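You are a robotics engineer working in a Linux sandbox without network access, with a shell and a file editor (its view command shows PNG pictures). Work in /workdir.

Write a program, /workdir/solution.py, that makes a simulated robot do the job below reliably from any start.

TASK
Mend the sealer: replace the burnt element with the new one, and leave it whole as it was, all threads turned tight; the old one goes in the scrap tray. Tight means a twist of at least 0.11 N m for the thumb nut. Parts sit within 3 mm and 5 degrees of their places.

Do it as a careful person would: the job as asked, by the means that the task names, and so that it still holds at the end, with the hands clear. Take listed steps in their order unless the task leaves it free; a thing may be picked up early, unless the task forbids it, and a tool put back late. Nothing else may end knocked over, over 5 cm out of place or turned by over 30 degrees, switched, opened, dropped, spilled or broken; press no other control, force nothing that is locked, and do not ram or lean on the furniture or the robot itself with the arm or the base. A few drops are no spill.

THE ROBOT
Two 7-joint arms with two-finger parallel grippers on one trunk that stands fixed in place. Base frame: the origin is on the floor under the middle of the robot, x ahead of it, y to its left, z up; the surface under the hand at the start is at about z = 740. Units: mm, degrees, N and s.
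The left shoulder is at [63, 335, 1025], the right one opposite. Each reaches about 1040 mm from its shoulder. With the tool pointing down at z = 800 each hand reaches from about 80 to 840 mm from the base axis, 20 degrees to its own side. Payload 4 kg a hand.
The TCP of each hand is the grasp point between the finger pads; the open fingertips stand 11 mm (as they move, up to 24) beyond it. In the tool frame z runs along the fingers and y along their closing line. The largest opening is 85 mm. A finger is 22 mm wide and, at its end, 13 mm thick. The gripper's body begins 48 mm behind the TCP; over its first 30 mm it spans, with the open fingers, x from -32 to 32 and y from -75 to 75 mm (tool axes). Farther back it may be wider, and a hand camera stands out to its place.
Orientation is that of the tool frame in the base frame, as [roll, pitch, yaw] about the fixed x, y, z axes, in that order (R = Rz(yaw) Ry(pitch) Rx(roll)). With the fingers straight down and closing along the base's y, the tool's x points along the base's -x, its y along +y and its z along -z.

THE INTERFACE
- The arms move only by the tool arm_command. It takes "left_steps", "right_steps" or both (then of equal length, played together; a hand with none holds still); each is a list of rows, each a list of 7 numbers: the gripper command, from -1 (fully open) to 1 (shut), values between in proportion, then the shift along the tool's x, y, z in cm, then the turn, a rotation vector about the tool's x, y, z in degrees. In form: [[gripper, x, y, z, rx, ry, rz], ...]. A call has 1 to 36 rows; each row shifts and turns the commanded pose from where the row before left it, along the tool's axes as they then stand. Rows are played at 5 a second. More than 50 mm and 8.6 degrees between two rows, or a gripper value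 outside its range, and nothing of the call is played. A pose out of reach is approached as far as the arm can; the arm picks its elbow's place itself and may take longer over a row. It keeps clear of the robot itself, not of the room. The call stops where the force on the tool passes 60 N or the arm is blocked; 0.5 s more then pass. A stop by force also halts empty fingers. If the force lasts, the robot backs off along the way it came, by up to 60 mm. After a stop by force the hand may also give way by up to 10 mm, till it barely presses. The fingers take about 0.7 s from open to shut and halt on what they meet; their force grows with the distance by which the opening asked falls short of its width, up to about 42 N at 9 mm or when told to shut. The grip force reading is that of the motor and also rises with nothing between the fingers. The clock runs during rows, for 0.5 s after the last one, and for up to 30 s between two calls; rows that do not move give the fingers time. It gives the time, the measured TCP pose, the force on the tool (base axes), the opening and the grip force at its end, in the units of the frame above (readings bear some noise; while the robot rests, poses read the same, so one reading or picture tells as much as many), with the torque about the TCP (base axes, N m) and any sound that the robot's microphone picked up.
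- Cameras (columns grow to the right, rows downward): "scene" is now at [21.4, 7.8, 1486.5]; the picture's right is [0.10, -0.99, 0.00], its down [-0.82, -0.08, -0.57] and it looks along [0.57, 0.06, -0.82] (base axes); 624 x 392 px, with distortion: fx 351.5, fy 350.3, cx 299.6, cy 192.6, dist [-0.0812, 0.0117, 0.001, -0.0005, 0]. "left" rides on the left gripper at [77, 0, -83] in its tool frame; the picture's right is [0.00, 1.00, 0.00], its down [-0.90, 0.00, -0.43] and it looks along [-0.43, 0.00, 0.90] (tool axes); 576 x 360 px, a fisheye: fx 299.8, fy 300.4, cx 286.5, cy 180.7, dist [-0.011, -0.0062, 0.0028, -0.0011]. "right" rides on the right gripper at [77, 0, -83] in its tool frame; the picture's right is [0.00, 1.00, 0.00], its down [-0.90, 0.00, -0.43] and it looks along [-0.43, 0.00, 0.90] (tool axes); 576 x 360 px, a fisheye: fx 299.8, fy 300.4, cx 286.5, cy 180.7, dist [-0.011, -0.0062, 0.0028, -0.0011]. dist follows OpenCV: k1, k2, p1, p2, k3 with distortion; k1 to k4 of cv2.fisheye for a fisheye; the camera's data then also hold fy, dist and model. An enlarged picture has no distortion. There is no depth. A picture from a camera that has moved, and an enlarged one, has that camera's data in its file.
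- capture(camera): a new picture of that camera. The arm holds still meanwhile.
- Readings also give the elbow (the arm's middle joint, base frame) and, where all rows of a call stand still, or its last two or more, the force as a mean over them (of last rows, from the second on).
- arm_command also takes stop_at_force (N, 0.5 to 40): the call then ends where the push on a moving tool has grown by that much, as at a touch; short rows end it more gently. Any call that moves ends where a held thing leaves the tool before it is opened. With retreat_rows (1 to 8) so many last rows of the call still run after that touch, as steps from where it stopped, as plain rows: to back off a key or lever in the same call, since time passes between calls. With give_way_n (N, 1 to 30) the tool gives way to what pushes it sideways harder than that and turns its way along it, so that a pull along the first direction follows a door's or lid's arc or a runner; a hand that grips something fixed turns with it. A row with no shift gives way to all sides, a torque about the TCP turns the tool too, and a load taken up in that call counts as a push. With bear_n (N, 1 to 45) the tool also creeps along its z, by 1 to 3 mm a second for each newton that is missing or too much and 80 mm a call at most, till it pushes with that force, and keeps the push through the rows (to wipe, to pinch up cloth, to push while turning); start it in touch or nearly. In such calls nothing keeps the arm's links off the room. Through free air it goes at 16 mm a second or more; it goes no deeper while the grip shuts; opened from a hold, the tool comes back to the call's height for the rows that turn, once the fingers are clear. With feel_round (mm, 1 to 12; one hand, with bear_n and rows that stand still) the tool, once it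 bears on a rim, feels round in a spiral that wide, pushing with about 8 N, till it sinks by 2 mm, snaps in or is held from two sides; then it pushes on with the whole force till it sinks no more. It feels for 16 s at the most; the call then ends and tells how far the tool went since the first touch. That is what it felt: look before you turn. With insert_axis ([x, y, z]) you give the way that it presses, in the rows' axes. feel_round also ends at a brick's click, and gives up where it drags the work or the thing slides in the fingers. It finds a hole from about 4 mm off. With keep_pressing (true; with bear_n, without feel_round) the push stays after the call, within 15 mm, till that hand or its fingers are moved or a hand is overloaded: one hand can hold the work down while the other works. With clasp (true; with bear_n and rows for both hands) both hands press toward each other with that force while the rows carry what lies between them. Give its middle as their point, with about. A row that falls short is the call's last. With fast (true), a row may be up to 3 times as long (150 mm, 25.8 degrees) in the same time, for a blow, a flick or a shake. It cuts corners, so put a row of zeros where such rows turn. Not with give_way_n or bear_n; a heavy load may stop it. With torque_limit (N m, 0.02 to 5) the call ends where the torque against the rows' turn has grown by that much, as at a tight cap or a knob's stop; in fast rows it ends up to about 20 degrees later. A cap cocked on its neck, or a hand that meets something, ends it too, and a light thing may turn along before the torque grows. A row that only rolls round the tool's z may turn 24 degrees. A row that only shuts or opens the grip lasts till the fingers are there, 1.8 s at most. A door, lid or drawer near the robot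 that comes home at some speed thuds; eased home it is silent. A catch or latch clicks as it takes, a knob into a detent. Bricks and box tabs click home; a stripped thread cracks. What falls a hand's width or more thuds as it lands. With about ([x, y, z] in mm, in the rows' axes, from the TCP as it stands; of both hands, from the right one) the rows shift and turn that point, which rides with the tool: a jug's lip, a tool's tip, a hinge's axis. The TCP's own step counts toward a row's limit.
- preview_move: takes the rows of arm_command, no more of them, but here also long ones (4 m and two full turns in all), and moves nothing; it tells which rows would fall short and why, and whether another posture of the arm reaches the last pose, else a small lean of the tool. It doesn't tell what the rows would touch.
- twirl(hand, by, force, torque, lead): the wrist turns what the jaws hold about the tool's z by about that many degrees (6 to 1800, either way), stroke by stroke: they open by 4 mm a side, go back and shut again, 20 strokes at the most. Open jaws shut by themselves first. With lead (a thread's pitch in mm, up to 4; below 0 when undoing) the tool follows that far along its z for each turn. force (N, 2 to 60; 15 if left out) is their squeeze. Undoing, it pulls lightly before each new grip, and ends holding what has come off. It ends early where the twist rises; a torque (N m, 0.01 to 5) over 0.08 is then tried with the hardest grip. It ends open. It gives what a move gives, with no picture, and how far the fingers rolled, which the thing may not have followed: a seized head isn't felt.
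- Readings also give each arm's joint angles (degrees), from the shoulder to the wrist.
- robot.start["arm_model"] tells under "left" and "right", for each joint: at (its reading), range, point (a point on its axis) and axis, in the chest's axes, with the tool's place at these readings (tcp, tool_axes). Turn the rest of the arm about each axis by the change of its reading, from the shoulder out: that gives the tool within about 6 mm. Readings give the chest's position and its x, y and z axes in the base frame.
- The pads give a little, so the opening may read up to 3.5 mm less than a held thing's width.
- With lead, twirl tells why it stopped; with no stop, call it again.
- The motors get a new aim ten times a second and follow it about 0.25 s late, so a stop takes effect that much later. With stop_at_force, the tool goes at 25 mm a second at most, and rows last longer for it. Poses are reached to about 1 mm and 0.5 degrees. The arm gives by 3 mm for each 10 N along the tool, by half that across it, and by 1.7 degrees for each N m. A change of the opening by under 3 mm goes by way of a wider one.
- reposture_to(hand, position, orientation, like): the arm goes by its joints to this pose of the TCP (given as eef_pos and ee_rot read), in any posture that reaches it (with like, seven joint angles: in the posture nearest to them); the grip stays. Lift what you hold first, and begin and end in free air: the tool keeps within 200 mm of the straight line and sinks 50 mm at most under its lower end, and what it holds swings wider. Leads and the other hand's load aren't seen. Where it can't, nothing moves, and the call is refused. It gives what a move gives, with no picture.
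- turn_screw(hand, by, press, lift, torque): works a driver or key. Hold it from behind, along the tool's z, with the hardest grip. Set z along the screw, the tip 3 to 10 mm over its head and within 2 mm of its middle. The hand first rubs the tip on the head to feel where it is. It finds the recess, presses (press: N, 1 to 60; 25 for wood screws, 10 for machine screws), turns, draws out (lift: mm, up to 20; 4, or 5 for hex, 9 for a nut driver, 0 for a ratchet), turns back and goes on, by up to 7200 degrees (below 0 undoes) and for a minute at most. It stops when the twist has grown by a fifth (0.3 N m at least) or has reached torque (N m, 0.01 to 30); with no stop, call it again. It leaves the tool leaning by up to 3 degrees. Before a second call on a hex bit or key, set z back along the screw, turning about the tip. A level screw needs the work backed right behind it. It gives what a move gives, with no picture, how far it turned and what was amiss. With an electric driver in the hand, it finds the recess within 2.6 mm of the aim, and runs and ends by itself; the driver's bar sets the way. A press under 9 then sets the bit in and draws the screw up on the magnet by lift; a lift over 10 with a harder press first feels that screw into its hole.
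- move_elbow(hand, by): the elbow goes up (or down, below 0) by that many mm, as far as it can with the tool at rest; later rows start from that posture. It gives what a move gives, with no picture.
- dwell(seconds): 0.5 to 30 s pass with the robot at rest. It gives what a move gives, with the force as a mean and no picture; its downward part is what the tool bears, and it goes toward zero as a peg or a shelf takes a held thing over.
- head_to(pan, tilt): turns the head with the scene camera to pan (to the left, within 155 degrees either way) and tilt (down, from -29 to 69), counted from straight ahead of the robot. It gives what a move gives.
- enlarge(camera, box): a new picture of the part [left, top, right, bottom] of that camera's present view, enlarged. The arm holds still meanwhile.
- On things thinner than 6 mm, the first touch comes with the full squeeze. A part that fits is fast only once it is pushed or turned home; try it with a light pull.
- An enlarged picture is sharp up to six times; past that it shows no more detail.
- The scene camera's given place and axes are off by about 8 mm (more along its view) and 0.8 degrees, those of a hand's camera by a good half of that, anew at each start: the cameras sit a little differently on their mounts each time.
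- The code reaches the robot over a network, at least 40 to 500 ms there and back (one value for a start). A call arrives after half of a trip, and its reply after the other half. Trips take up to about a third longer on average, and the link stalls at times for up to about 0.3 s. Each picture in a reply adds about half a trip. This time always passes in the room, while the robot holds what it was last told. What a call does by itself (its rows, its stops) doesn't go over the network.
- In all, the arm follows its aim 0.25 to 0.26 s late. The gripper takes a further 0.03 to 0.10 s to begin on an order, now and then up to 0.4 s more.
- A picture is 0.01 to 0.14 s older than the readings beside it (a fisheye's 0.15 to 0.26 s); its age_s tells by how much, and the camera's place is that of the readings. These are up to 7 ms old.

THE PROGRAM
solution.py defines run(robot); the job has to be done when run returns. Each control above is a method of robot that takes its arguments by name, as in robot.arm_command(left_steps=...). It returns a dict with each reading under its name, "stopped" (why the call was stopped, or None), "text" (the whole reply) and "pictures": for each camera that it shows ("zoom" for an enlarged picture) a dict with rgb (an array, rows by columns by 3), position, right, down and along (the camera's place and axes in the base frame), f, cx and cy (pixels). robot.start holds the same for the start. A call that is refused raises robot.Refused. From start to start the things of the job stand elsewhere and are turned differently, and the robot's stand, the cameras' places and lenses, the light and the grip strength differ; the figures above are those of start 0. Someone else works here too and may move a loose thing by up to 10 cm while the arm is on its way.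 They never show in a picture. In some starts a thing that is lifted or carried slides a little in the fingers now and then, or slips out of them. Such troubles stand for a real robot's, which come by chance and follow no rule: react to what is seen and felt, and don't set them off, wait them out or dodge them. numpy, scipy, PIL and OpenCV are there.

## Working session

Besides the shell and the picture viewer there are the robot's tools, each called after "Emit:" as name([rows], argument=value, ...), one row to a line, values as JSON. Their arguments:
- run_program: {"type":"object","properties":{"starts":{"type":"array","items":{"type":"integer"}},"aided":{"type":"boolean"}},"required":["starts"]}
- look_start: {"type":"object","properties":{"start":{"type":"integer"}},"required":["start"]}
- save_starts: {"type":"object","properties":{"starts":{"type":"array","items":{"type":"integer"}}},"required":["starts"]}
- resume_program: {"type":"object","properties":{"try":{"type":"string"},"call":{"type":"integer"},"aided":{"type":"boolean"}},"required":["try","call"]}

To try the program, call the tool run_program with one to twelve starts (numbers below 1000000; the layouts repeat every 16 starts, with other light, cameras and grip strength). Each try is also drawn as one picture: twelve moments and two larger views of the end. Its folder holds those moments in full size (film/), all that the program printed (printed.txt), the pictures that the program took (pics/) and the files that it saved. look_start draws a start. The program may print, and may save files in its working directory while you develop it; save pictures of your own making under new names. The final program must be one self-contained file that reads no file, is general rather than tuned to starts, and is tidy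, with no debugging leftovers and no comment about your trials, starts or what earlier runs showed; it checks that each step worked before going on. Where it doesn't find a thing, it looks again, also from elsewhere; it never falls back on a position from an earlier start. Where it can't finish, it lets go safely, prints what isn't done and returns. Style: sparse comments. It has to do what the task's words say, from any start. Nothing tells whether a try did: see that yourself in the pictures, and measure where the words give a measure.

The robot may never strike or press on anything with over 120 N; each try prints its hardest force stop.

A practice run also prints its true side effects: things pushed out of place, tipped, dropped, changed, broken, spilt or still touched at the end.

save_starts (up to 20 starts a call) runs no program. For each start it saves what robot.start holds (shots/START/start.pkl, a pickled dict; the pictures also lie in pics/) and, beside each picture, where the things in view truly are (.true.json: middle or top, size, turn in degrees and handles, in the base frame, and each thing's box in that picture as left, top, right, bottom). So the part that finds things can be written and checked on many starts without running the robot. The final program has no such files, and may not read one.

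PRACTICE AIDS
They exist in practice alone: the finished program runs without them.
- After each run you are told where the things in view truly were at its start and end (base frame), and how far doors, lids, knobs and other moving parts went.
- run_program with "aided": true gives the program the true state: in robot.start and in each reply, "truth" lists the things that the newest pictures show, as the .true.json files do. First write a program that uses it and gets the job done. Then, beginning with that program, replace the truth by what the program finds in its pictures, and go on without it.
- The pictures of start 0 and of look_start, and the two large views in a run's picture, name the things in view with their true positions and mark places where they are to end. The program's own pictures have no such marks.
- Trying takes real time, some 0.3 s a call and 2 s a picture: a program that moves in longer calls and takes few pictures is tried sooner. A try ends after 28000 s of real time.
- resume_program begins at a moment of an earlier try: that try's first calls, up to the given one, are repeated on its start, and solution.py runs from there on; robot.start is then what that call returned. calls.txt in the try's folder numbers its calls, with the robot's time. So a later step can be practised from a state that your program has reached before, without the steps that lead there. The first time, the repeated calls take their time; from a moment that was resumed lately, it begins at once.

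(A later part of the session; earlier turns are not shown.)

```bash
cd /workdir; ls; ls dev runs; cat dev/base.py; cat dev/base2.py
```

```text
dev
pics
runs
shots
solution.py
start0
dev:
base.py
base2.py
geo.py
mont.py
pk.py

runs:
002_start0
003_start0
004_start0
005_start0
006_start0
007_start2
007_start7
008_start0
008_start1
008_start12
008_start14
008_start3
008_start4
008_start6
008_start9
009_start15
009_start2
import numpy as np, cv2
from scipy.spatial.transform import Rotation as Rot

def down(yaw=0.0, lean=0.0):
    R = Rot.from_euler('z', yaw, degrees=True).as_matrix() @ np.diag([-1.0, 1.0, -1.0])
    return R @ Rot.from_euler('y', lean, degrees=True).as_matrix()

def project(pic, P):
    P = np.atleast_2d(np.asarray(P, float)) - pic['position']
    x, y, z = P @ pic['right'], P @ pic['down'], P @ pic['along']
    model = pic.get('model'); fy = pic.get('fy', pic['f'])
    if model == 'fisheye':
        r = np.hypot(x, y) + 1e-9; th = np.arctan2(r, z); k = pic['dist']
        d = th * (1 + k[0]*th**2 + k[1]*th**4 + k[2]*th**6 + k[3]*th**8)
        a, b = x*d/r, y*d/r
    else:
        a, b = x/z, y/z
        if model == 'radial':
            k1,k2,p1,p2,k3 = pic['dist']; r2 = a*a+b*b; s = 1+k1*r2+k2*r2**2+k3*r2**3
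            a, b = a*s+2*p1*a*b+p2*(r2+2*a*a), b*s+p1*(r2+2*b*b)+2*p2*a*b
    return np.stack([pic['cx']+pic['f']*a, pic['cy']+fy*b], -1)

class Arm:
    def __init__(s, robot, side):
        s.robot, s.side = robot, side; s.take(robot.start); s.sync()
        s.g = float(np.clip(1-2*s.gap/85., -1, 1)) if s.r[side+'_grip_force']<3 else 1.0
    def take(s, r):
        s.r = r
        s.p = np.array(r[s.side+'_eef_pos'], float)
        s.R = Rot.from_euler('xyz', r[s.side+'_ee_rot'], degrees=True).as_matrix()
        s.f = np.array(r[s.side+'_force']); s.gap = r[s.side+'_finger_gap']
        return r
    def sync(s):
        s.cp, s.cR = s.p.copy(), s.R.copy()
    def rows(s, way, step=40, turn=8):
        p, R = s.cp, s.cR; out = []
        for q, Q in way:
            q = np.asarray(q, float); Q = R if Q is None else Q
            w = Rot.from_matrix(R.T @ Q).as_rotvec(degrees=True)
            n = max(1, int(np.ceil(max(np.linalg.norm(q-p)/step, np.linalg.norm(w)/turn))))
            dR = Rot.from_rotvec(w/n, degrees=True).as_matrix(); d = (q-p)/n
            for i in range(n):
                out.append([s.g, *(R.T @ d/10), *(w/n)]); R = R @ dR
            p = q
        s.cp, s.cR = p, R
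        return [[float(v) for v in r] for r in out]
    def play(s, rows, **kw):
        for i in range(0, len(rows), 36):
            r = s.take(s.robot.arm_command(**{s.side+'_steps': rows[i:i+36]}, **kw))
            if r['stopped']: s.sync(); break
        if 'bear_n' in kw or 'give_way_n' in kw: s.sync()
        return r
    def still(s,n=1): return [[s.g,0,0,0,0,0,0]]*n
    def go(s, p, R=None, step=40, rest=0, **kw):
        return s.play(s.rows([(p, R)], step)+s.still(rest), **kw)
    def way(s, way, step=40, rest=0, **kw):
        return s.play(s.rows(way, step)+s.still(rest), **kw)
    def fine(s, p, R=None, tol=0.4, n=8):
        R = s.cR if R is None else R
        for i in range(n):
            e = p-s.p; w=Rot.from_matrix(R@s.R.T).as_rotvec()
            if np.hypot(*e[:2])<tol and abs(e[2])<2*tol: break
            s.go(s.cp+0.6*e, Rot.from_rotvec(0.7*w).as_matrix()@s.cR, rest=1)
        return i
    def grip(s, gap, n=1):
        s.g = float(np.clip(1-2*gap/85., -1, 1))
        return s.play(s.still(n))
    def show(s, tag=''):
        extra=[l for l in s.r['text'].split('\n') if not l.startswith(('left','right_','t:','chest','head','right joints'))]
        print(tag, 't', s.r['t'], s.p, s.r[s.side+'_ee_rot'], 'F', s.f, 'T', s.r[s.side+'_wrist_torque'], 'gap', s.gap, 'gf', s.r[s.side+'_grip_force'], 'j7',s.r[s.side+'_joint angles'][6], extra)

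def zoom(robot, cam, P, half):
    pic = robot.capture(camera=cam)['pictures'][cam]
    u, v = project(pic, P)[0]; h, w = pic['rgb'].shape[:2]
    hv = half*h/w
    u = np.clip(u, half, w-half); v = np.clip(v, hv, h-hv)
    return robot.enlarge(camera=cam, box=[int(u-half), int(v-hv), int(u+half), int(v+hv)])['pictures']['zoom']
import numpy as np, cv2
from scipy.spatial.transform import Rotation as Rot

def down(yaw=0.0, lean=0.0):
    R = Rot.from_euler('z', yaw, degrees=True).as_matrix() @ np.diag([-1.0, 1.0, -1.0])
    return R @ Rot.from_euler('y', lean, degrees=True).as_matrix()

def project(pic, P):
    P = np.atleast_2d(np.asarray(P, float)) - pic['position']
    x, y, z = P @ pic['right'], P @ pic['down'], P @ pic['along']
    model = pic.get('model'); fy = pic.get('fy', pic['f'])
    if model == 'fisheye':
        r = np.hypot(x, y) + 1e-9; th = np.arctan2(r, z); k = pic['dist']
        d = th * (1 + k[0]*th**2 + k[1]*th**4 + k[2]*th**6 + k[3]*th**8)
        a, b = x*d/r, y*d/r
    else:
        a, b = x/z, y/z
        if model == 'radial':
            k1,k2,p1,p2,k3 = pic['dist']; r2 = a*a+b*b; s = 1+k1*r2+k2*r2**2+k3*r2**3
            a, b = a*s+2*p1*a*b+p2*(r2+2*a*a), b*s+p1*(r2+2*b*b)+2*p2*a*b
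    return np.stack([pic['cx']+pic['f']*a, pic['cy']+fy*b], -1)


class Lost(Exception): pass
class Arm:
    def __init__(s, robot, side):
        s.robot, s.side = robot, side; s.take(robot.start); s.sync(); s.g=-1.0; s.yaw=0.; s.lean=0.; s.hold=False
        c=robot.start['pictures'][side]; s.cam=c
        s.mp=s.R.T@(c['position']-s.p); s.mR=s.R.T@np.stack([c['right'],c['down'],c['along']],1)
    def take(s, r):
        s.r = r
        s.p = np.array(r[s.side+'_eef_pos'], float)
        s.R = Rot.from_euler('xyz', r[s.side+'_ee_rot'], degrees=True).as_matrix()
        s.f = np.array(r[s.side+'_force']); s.gap = r[s.side+'_finger_gap']; s.tq=np.array(r[s.side+'_wrist_torque'])
        return r
    def sync(s):
        s.cp, s.cR = s.p.copy(), s.R.copy()
    def play(s, rows, **kw):
        rows=[[float(v) for v in r] for r in rows]
        for i in range(0, len(rows), 36):
            r = s.take(s.robot.arm_command(**{s.side+'_steps': rows[i:i+36]}, **kw))
            if r['stopped']: s.sync(); break
        if 'bear_n' in kw or 'give_way_n' in kw: s.sync()
        if s.hold and s.gap<5: s.show('LOST'); raise Lost()
        return r
    def still(s,n=1): return [[s.g,0,0,0,0,0,0]]*n
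    def go(s, p, yaw=None, lean=0., step=40, rest=1, free=True, **kw):
        p=np.asarray(p,float); yaw=s.yaw if yaw is None else yaw
        n=max(1,int(np.ceil(max(np.linalg.norm(p-s.cp)/step,np.hypot(yaw-s.yaw,lean-s.lean)/7.5))))
        rows=[]; q,Q=s.cp,s.cR
        for t in np.arange(1,n+1)/n:
            q2=s.cp+(p-s.cp)*t; Q2=down(s.yaw+(yaw-s.yaw)*t,s.lean+(lean-s.lean)*t)
            rows.append([s.g,*(Q.T@(q2-q)/10),*Rot.from_matrix(Q.T@Q2).as_rotvec(degrees=True)]); q,Q=q2,Q2
        s.cp,s.cR,s.yaw,s.lean=q,Q,yaw,lean
        r=s.play(rows+s.still(rest),**kw)
        if 'reach' in r['text']: s.show('REACH')
        if free and not r['stopped']:
            s.cp=s.cp+0.4*(s.p-s.cp); s.cR=Rot.from_rotvec(0.4*Rot.from_matrix(s.R@s.cR.T).as_rotvec()).as_matrix()@s.cR
        return r
    def fine(s, p, yaw=None, tol=0.5, n=8, step=15):
        for i in range(n):
            s.go(p,yaw,step=step); e=p-s.p
            if np.hypot(*e[:2])<tol and abs(e[2])<2*tol: break
        return i
    def grip(s, gap, n=1):
        s.g = float(np.clip(1-2*gap/85., -1, 1)); s.hold=False
        return s.play(s.still(n))
    def show(s, tag=''):
        extra=[l[:60] for l in s.r['text'].split('\n') if not l.startswith(('left','right_','t:','chest','head','right joints'))]
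        print(tag, 't', s.r['t'], s.p, s.r[s.side+'_ee_rot'], 'F', s.f, 'Tz', s.tq[2], 'gap', s.gap, 'gf', s.r[s.side+'_grip_force'], 'j7',s.r[s.side+'_joint angles'][6], extra)
    def view(s):
        A=s.R@s.mR; return dict(s.cam,position=s.p+s.R@s.mp,right=A[:,0],down=A[:,1],along=A[:,2])
    def zoom(s,P,tag,margin=25):
        uv=project(s.view(),P); lo=np.maximum(uv.min(0)-margin,0); hi=np.minimum(uv.max(0)+margin,[576,360])
        return s.log(s.robot.enlarge(camera=s.side,box=[int(v) for v in (*lo,*hi)]),'zoom',tag)
    def shot(s,tag): return s.log(s.robot.capture(camera=s.side),s.side,tag)
    def log(s,r,key,tag):
        import pickle
        s.n=getattr(s,'n',0)+1; s.truth=r.get('truth')
        pic=dict(r['pictures'][key]); pic['rgb']=cv2.imencode('.png',pic['rgb'])[1]
        pickle.dump(dict(pic=pic,p=s.p,R=s.R,gap=s.gap,truth=s.truth,tag=tag),open('v%03d_%s.pkl'%(s.n,tag),'wb'))
        return r['pictures'][key]
```

```bash
cd /workdir; sed -n '/^def run/,$p' runs/008_start9/solution.py | head -250; cat dev/pk.py dev/geo.py; ls runs/008_start9 runs/009_start2
```

```text
def run(robot):
    np.set_printoptions(precision=1,suppress=True,linewidth=200)
    L, R = Arm(robot,'left'), Arm(robot,'right')
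    C=np.array([t for t in robot.start['truth'] if t['name']=='burnt element'][0]['centre'])*[1,1,0]; V=lambda x,y,z: C+[x,y,z]
    L.go([150,560,1150],80)
    G=lambda gap: 1-2*gap/85
    def find(name,near):
        c=[t for t in R.truth if t['name']==name and 'centre' in t]
        t=min(c,key=lambda t:np.linalg.norm(np.array(t['centre'])-near)); return np.array(t['centre']),t
    def held(tag): R.zoom([R.p+R.R@[0,0,16]],tag,45)
    def heldlong(tag): R.zoom([R.p+R.R@[0,0,22],R.p+R.R@[88,0,22]],tag,15)
    def up(z): R.go([*R.cp[:2],z],step=15)
    def over(p,yaw,z): R.go([*p[:2],z],yaw)
    def grab(p,yaw):
        R.go(p+[0,0,14],yaw,step=15); R.fine(p,yaw,step=5); R.grip(0,2); R.hold=True
    def setdown(p,yaw,zt,tag):
        over(p,yaw,R.cp[2]); R.go([*p[:2],zt+8],step=20); (heldlong if tag in('cover','elem') else held)('held_'+tag)
        R.go([*p[:2],zt-5],step=2,stop_at_force=3,free=False); R.show('down '+tag); R.grip(R.gap+14); up(zt+45)
    def job():
        R.go([400,-100,1100],0); R.shot('over'); robot.capture(camera='scene')
        box=[V(x,y,z) for x in(-40,15) for y in(-118,118) for z in (800,825)]
        for k,(p,yaw,lean) in enumerate([(V(-30,0,910),0,0),(V(-40,-20,900),-60,20),(V(-70,-30,930),-180,15),(V(-20,-10,930),-270,0),(V(-30,0,900),-110,-20)]):
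            R.go(p,yaw,lean); R.zoom(box,'cal%d'%k,12)
        R.grip(34)
        spots=[V(-110,-50,0),V(-110,10,0)]; nspots=[V(-110,-110,0),V(-110,70,0)]; cspot=V(-50,-265,0)
        for k,y in enumerate((-50,50)):
            over(V(-25,y,0),0,870); R.zoom([V(-25,y,810)],'clip_on',40); grab(V(-25,y,828.5),0); held('grip_clip')
            R.go(R.cp+[0,0,20],step=3); held('held_clip'); setdown(spots[k],0,767.5,'clip'); R.zoom([spots[k]+[0,0,749]],'clip_table',40); R.grip(34); up(870)
        R.grip(40); over(V(-30,0,0),0,900); over(V(0,0,0),-270,900); R.zoom([V(x,y,805) for x in (-35,12) for y in (-78,78)],'cover_on',12)
        grab(V(-0.5,0,827.5),-270); heldlong('grip_cover'); R.go(R.cp+[0,0,32],step=5); heldlong('held_cover')
        setdown(cspot,-270,769.5,'cover'); up(870); R.shot('over2')
        for k,y in enumerate((-104,104)):
            R.grip(32); over(V(0,y,0),-270,880); R.zoom([V(0,y,818)],'nut_on',40); R.go(V(0,y,850),step=15); R.fine(V(0,y,836.5),step=5); R.go(V(0,y,836.5),-315); o=G(28); a=22.5; worst=0
            for i in range(34):
                rows=[[1,0,0,0,0,0,0]]+[[1,0,0,0,0,0,-a]]*4+[[1,0,0,-0.3,0,0,0]]+[[1,0,0,0,0,0,0]]*2
                if i: rows=[[1,0,0,0.3-0.02,0,0,0],[1,0,0,0,0,0,0],[o,0,0,0,0,0,0]]+[[o,0,0,0,0,0,a]]*4+[[o,0,0,0,0,0,0]]+rows
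                R.play(rows); worst=max(worst,np.hypot(*R.f[:2]))
                if R.r['stopped']: R.show('STOP')
                if R.f[2]>-2.5:
                    R.play([[1,0,0,-0.3,0,0,0]]+[[1,0,0,0,0,0,0]]*2)
                    if R.f[2]>-2.5: break
                    R.play([[1,0,0,0.3,0,0,0]])
            R.show('off %d worst %.1f'%(i,worst)); R.g=1; R.yaw=-225; R.sync(); R.hold=True; held('grip_nut'); up(862); held('held_nut')
            setdown(nspots[k],-225,766.5,'nut'); R.zoom([nspots[k]+[0,0,749]],'nut_table',40); up(880)
        R.grip(30); over(V(0,-10,0),-270,930); R.zoom([V(0,-115,808),V(0,115,808)],'old_on',15)
        grab(V(0,-26,825),-270); R.show('old'); heldlong('grip_old'); R.go(R.cp+[0,0,25],step=4); heldlong('held_old')
        R.shot('totray'); T,_=find('scrap tray',V(-200,-145,750)); setdown(T+[0,-26,0],-270,769,'elem'); R.grip(30); up(950); R.shot('over3')
        over(V(-20,-10,0),-270,930); R.zoom(box,'bare',12)
        over(V(-199,175,0),-270,930);over(V(-199,175,0),-270,880); R.shot('new0'); N,t=find('new element',V(-199,185,756)); print(t)
        yaw=-270+(t['yaw']+90); ax=down(yaw)[:,0]
        over(N+10*ax,yaw,880); R.zoom([N-115*ax,N+115*ax],'new1',15); N,t=find('new element',N); print(t)
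        grab(N+26*ax+[0,0,17],yaw); R.show('new'); heldlong('grip_new'); up(855); heldlong('held_new')
        over(V(-60,-26,0),-270,855); over(V(0,-26,0),-270,855); R.fine(V(0,-26,843)); heldlong('place_new'); R.shot('place_new_raw')
        R.go(V(0,-26,820),step=1,stop_at_force=4,free=False); R.show('new down'); heldlong('seated_new'); R.grip(28); up(900); over(V(0,-10,0),-270,930); R.zoom(box,'new_on',12); print(find('new element',C)[1])
        for k,y in enumerate((-104,104)):
            R.grip(34); over(nspots[k],-270,880); R.go([*nspots[k][:2],810]); R.zoom([nspots[k]+[0,0,749]],'nut_table',40); P,t=find('thumb nut',nspots[k]+[0,0,748]); print(t)
            grab(P*[1,1,0]+[0,0,767],-270); held('grip_nut'); up(860); over(V(0,y,0),-225,860); R.fine(V(0,y,849)); held('place_nut')
            R.go(V(0,y,833),step=1,stop_at_force=3,free=False); R.show('nut touch')
            R.play(R.still(5),bear_n=8,feel_round=3); R.show('feel')
            R.play([[1,0,0,0.2,0,0,0]]+[[1,0,0,0.005,0,0,22.5]]*4+R.still(1)+[[1,0,0,-0.6,0,0,0]]+R.still(2)); R.show('pull'); R.play([[1,0,0,0.4,0,0,0]]); R.hold=False
            o=G(28); c=G(15.5); a=22.5
            back=[[c,0,0,0,0,0,0],[o,0,0,0,0,0,0]]+[[o,0,0,0,0,0,-a]]*4+[[o,0,0,0,0,0,0]]
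            for i in range(34):
                R.play((back if i else back[1:])+[[c,0,0,0,0,0,0]]); R.play([[c,0,0,0.005,0,0,a]]*4,torque_limit=0.08)
                if i in(0,10): R.show('stroke %d'%i)
                if R.r['stopped']: break
            R.show('seat %d'%i); R.grip(28); R.yaw=(R.r['right_ee_rot'][2]-180)%360-360; R.sync(); R.go(R.cp,-250); R.grip(0,2)
            for i in range(14):
                R.play([[1,0,0,0,0,0,1]]*3+R.still(3)); print('tw',i,R.r['right_ee_rot'][2],R.tq[2],R.gap,'heard' in R.r['text'] and R.r['text'].split('heard')[1][:12],end=' | ')
                if R.tq[2]>0.22: break
            print(); R.grip(30); R.yaw=(R.r['right_ee_rot'][2]-180)%360-360; R.sync(); up(880)
        R.grip(40); over(cspot,-270,880); R.go([*cspot[:2],850]); R.zoom([cspot+[x,y,748] for x in (-35,12) for y in (-78,78)],'cover_table',12); P,t=find('element cover',cspot+[0,0,748]); print(t)
        yaw=-270+(t['yaw']+90); grab(P*[1,1,0]-11.5*down(yaw)[:,1]+[0,0,769.5],yaw); heldlong('grip_cover'); up(865); over(V(-0.5,0,0),-270,865); R.fine(V(-0.5,0,848)); heldlong('place_cover')
        R.go(V(-0.5,0,822),step=1,stop_at_force=4,free=False); R.show('cover down'); R.grip(36); up(900); R.zoom(box,'cover_back',12); print(find('element cover',C)[1])
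        for k,y in enumerate((-50,50)):
            R.grip(34); over(spots[k],R.yaw,880); over(spots[k],0,880); R.go([*spots[k][:2],810]); R.zoom([spots[k]+[0,0,749]],'clip_table',40); P,t=find('cover clip',spots[k]+[0,0,748]); print(t)
            grab(P*[1,1,0]+[0,0,768],0); held('grip_clip'); up(855); over(V(-25,y,0),0,855); R.fine(V(-25,y,844)); held('place_clip')
            R.go(V(-25,y,824),step=1,stop_at_force=12,free=False); R.show('clip down'); R.grip(32); up(880)
        over(V(-30,0,0),0,910); R.zoom(box,'end',12)
    try: job()
    except Lost:
        p=R.p.copy(); R.grip(85); R.go([p[0],p[1],900]); R.go([min(p[0],C[0]-60),p[1],1000]); R.shot('lost'); robot.capture(camera='scene')
        for t in R.truth:
            if t['name'] in('cover clip','thumb nut','element cover','new element','burnt element'): print(t['name'],np.array(t['centre'])-C,t['yaw'],t['tilt'])
import pickle, cv2, glob, numpy as np
def ld(f):
    d=pickle.load(open(f,'rb')); d['pic']['rgb']=cv2.imdecode(d['pic']['rgb'],1); d['file']=f; return d
def mont(ims,cols,out,size=None,labels=None):
    if size: ims=[cv2.resize(i,None,fx=size/max(i.shape[:2]),fy=size/max(i.shape[:2]),interpolation=cv2.INTER_AREA) for i in ims]
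    h=max(i.shape[0] for i in ims); w=max(i.shape[1] for i in ims)
    W=np.zeros((h*((len(ims)+cols-1)//cols),w*cols,3),np.uint8)
    for k,i in enumerate(ims):
        i=np.ascontiguousarray(i)
        if labels:
            cv2.putText(i,labels[k],(3,12),0,0.42,(0,0,0),3); cv2.putText(i,labels[k],(3,12),0,0.42,(255,255,0),1)
        W[h*(k//cols):h*(k//cols)+i.shape[0],w*(k%cols):w*(k%cols)+i.shape[1]]=i
    cv2.imwrite(out,W[...,::-1])
if __name__=='__main__':
    import sys
    fs=sys.argv[4:]
    mont([ld(f)['pic']['rgb'] for f in fs],int(sys.argv[2]),sys.argv[1],int(sys.argv[3]),[f.split('/')[-2][4:]+'/'+f.split('/')[-1][:-4] for f in fs])
import json, numpy as np, cv2, sys
sys.path.insert(0,'/workdir/dev')
from base import project
def load(path):
    path=path.replace('.png','')
    d=json.load(open(path+'.json'))
    for k in ('position','right','down','along'): d[k]=np.array(d[k],float)
    d['rgb']=cv2.imread(path+'.png')[...,::-1].copy()
    return d
def ray(pic,uv):
    a=(uv[0]-pic['cx'])/pic['f']; b=(uv[1]-pic['cy'])/pic.get('fy',pic['f'])
    m=pic.get('model')
    if m=='fisheye':
        d=np.hypot(a,b); th=d; k=pic['dist']
        for _ in range(10): th=d/(1+k[0]*th**2+k[1]*th**4+k[2]*th**6+k[3]*th**8)
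        a,b=a*np.tan(th)/d,b*np.tan(th)/d
    elif m=='radial':
        a,b=cv2.undistortPoints(np.array([[[a,b]]]),np.eye(3),np.array(pic['dist'],float))[0,0]
    v=a*pic['right']+b*pic['down']+pic['along']; return v/np.linalg.norm(v)
def onplane(pic,uv,val,ax=2):
    v=ray(pic,uv); return pic['position']+v*(val-pic['position'][ax])/v[ax]
runs/008_start9:
calls.txt
film
film.png
pics
printed.txt
solution.py
v001_over.pkl
v002_cal0.pkl
v003_cal1.pkl
v004_cal2.pkl
v005_cal3.pkl
v006_cal4.pkl
v007_clip_on.pkl
v008_grip_clip.pkl
v009_held_clip.pkl
v010_held_clip.pkl
v011_clip_table.pkl
v012_clip_on.pkl
v013_grip_clip.pkl
v014_held_clip.pkl
v015_held_clip.pkl
v016_clip_table.pkl
v017_cover_on.pkl
v018_grip_cover.pkl
v019_held_cover.pkl
v020_held_cover.pkl
v021_over2.pkl
v022_nut_on.pkl
v023_grip_nut.pkl
v024_held_nut.pkl
v025_held_nut.pkl
v026_nut_table.pkl
v027_nut_on.pkl
v028_grip_nut.pkl
v029_held_nut.pkl
v030_held_nut.pkl
v031_nut_table.pkl
v032_old_on.pkl
v033_grip_old.pkl
v034_held_old.pkl
v035_totray.pkl
v036_held_elem.pkl
v037_over3.pkl
v038_bare.pkl
v039_new0.pkl
v040_new1.pkl
v041_grip_new.pkl
v042_held_new.pkl
v043_place_new.pkl
v044_place_new_raw.pkl
v045_seated_new.pkl
v046_new_on.pkl
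v047_nut_table.pkl
v048_grip_nut.pkl
v049_place_nut.pkl
v050_nut_table.pkl
v051_grip_nut.pkl
v052_place_nut.pkl
v053_cover_table.pkl
v054_grip_cover.pkl
v055_place_cover.pkl
v056_cover_back.pkl
v057_clip_table.pkl
v058_grip_clip.pkl
v059_place_clip.pkl
v060_clip_table.pkl
v061_grip_clip.pkl
v062_place_clip.pkl
v063_end.pkl

runs/009_start2:
calls.txt
film
film.png
log.txt
pics
printed.txt
solution.py
v001_look.pkl
v002_tilted.pkl
v003_tipgrip.pkl
v004_tipheld.pkl
v005_after.pkl
v006_lying.pkl
v007_lying.pkl
v008_lying.pkl
v009_look.pkl
v010_tilted.pkl
v011_tipgrip.pkl
v012_tipheld.pkl
v013_after.pkl
v014_look.pkl
v015_tilted.pkl
v016_tipgrip.pkl
v017_tipheld.pkl
v018_after.pkl
v019_n.pkl
v020_look.pkl
v021_tilted.pkl
v022_tipgrip.pkl
v023_tipheld.pkl
v024_after.pkl
v025_lying.pkl
v026_lying.pkl
v027_lying.pkl
v028_look.pkl
v029_tilted.pkl
v030_tipgrip.pkl
v031_tipheld.pkl
v032_after.pkl
v033_look.pkl
v034_tilted.pkl
v035_tipgrip.pkl
v036_tipheld.pkl
v037_after.pkl
v038_hand.pkl
v039_hand.pkl
v040_hand.pkl
```

View /workdir/start0/pics/000_scene.png

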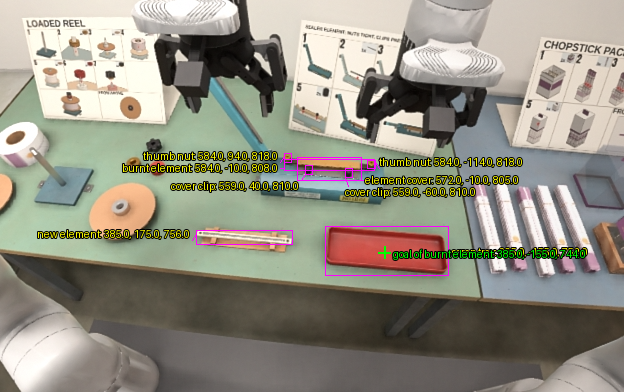

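```bash
cd /workdir; mkdir -p tmp; python dev/pk.py tmp/a.png 3 576 runs/008_start9/v00[1-6]*.pkl; python dev/pk.py tmp/b.png 6 288 runs/008_start9/v00[7-9]*.pkl runs/008_start9/v0[12]*.pkl runs/008_start9/v030*.pkl
```

```text
(no output)
```

View /workdir/tmp/a.png

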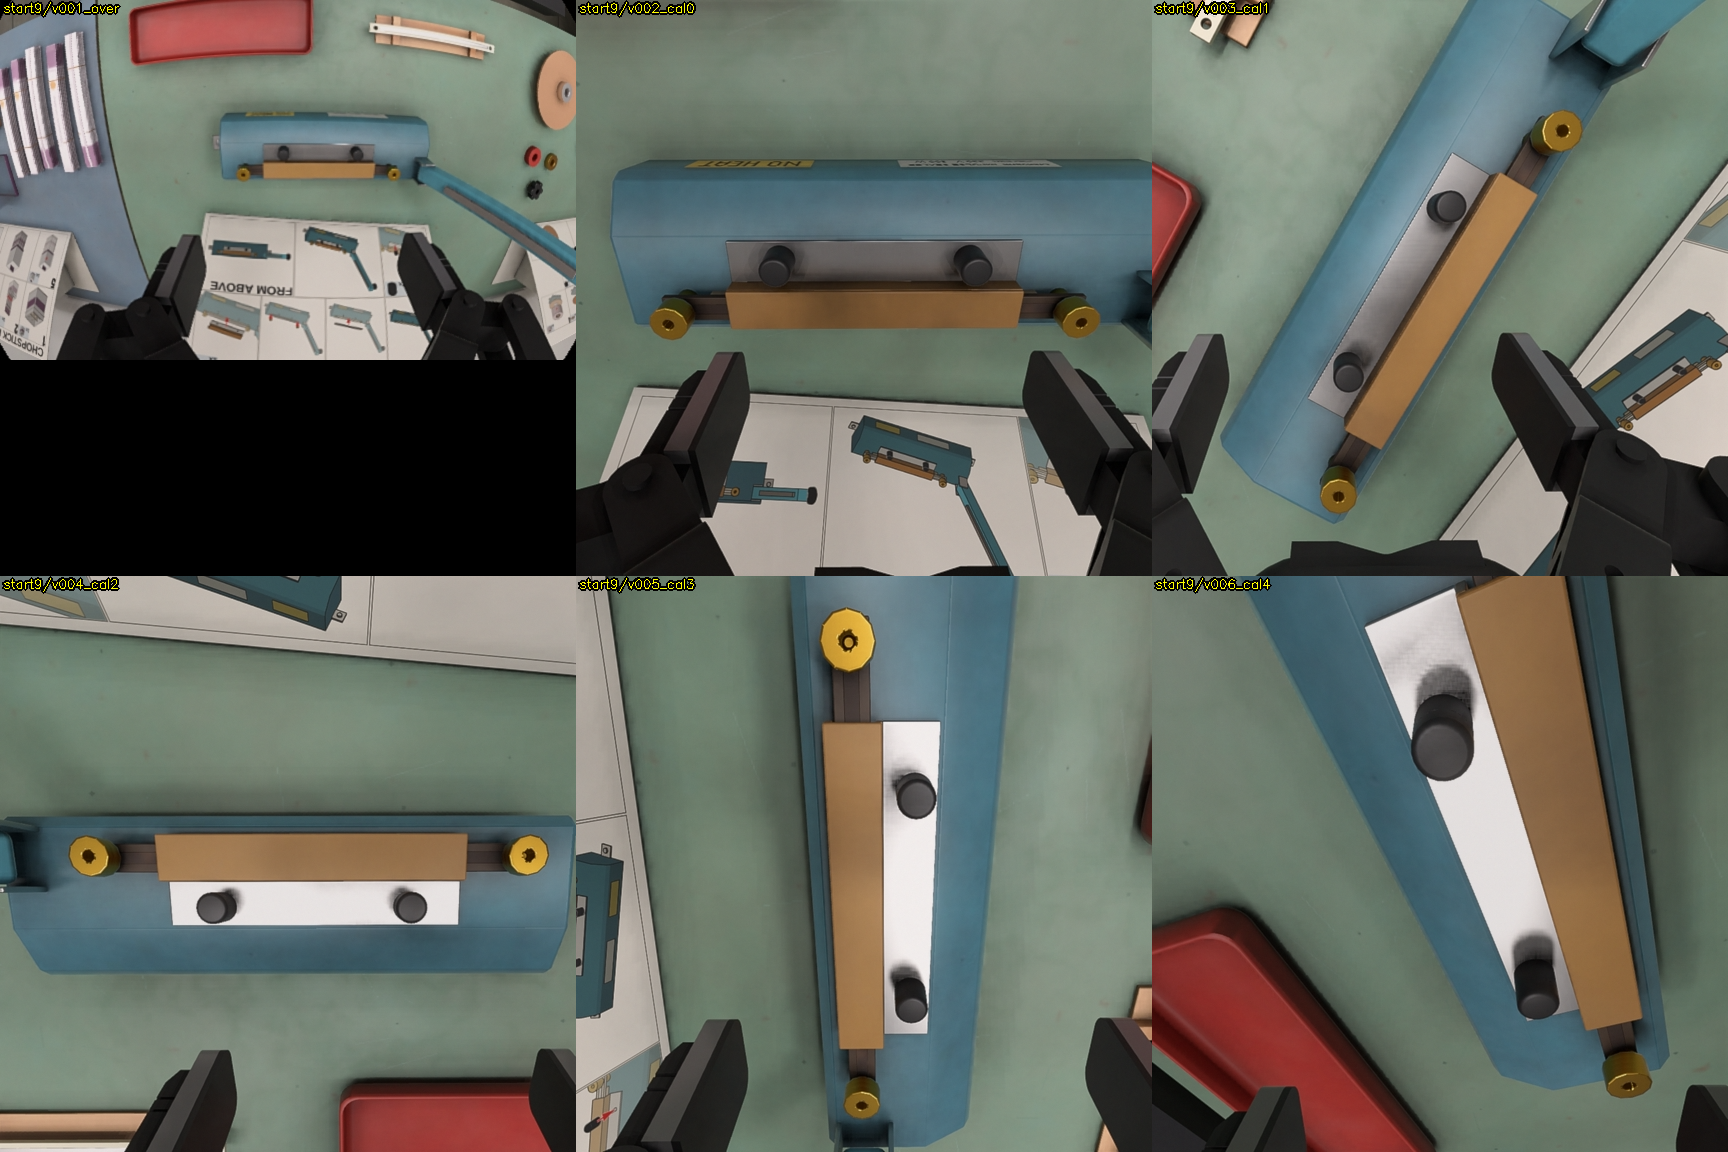

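View /workdir/tmp/b.png

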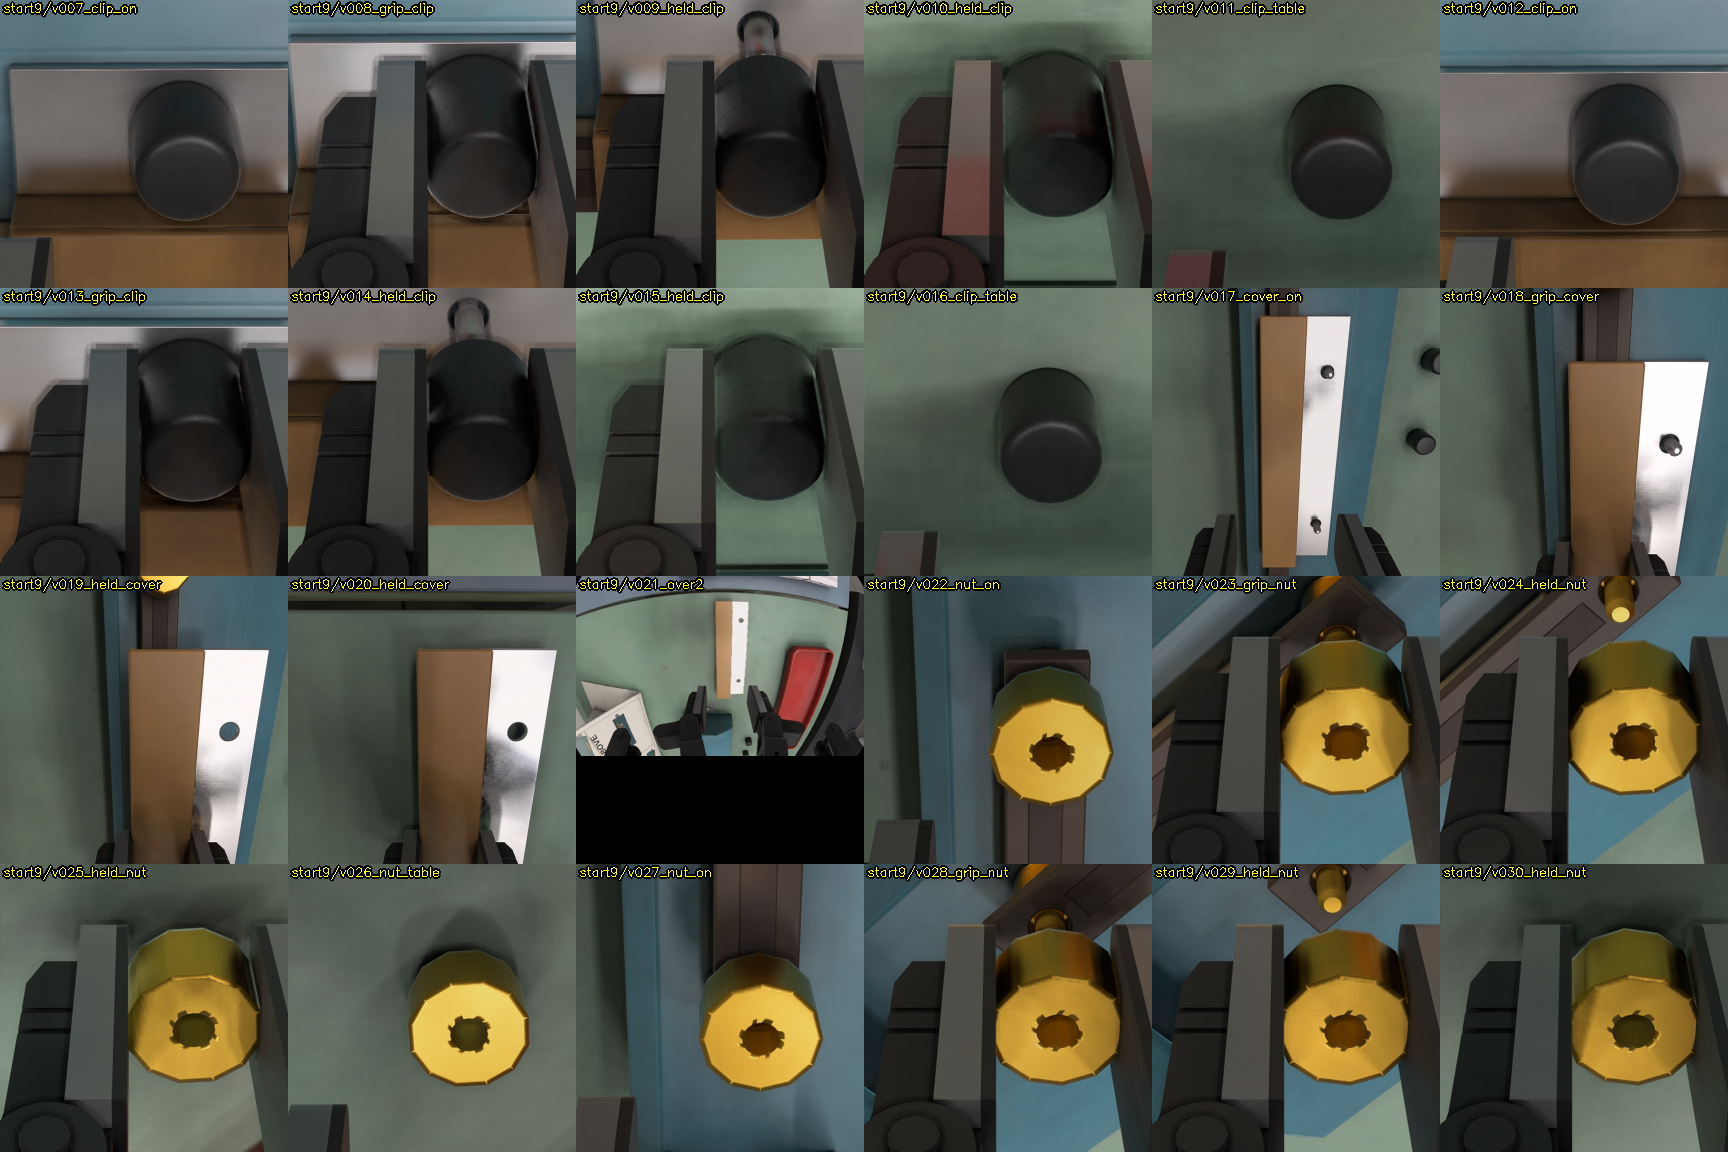

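```bash
cd /workdir; python dev/pk.py tmp/a.png 6 300 runs/008_start9/v03[2-9]*.pkl runs/008_start9/v04[0-9]*.pkl runs/008_start9/v05[3-6]*.pkl runs/008_start9/v059*.pkl runs/008_start9/v063*.pkl; python dev/pk.py tmp/b.png 6 300 runs/009_start2/v00[2-8]*.pkl runs/009_start2/v01[01]*.pkl  runs/009_start2/v02[0-8]*.pkl runs/009_start2/v03[2389]*.pkl runs/009_start2/v040*.pkl
```

```text
(no output)
```

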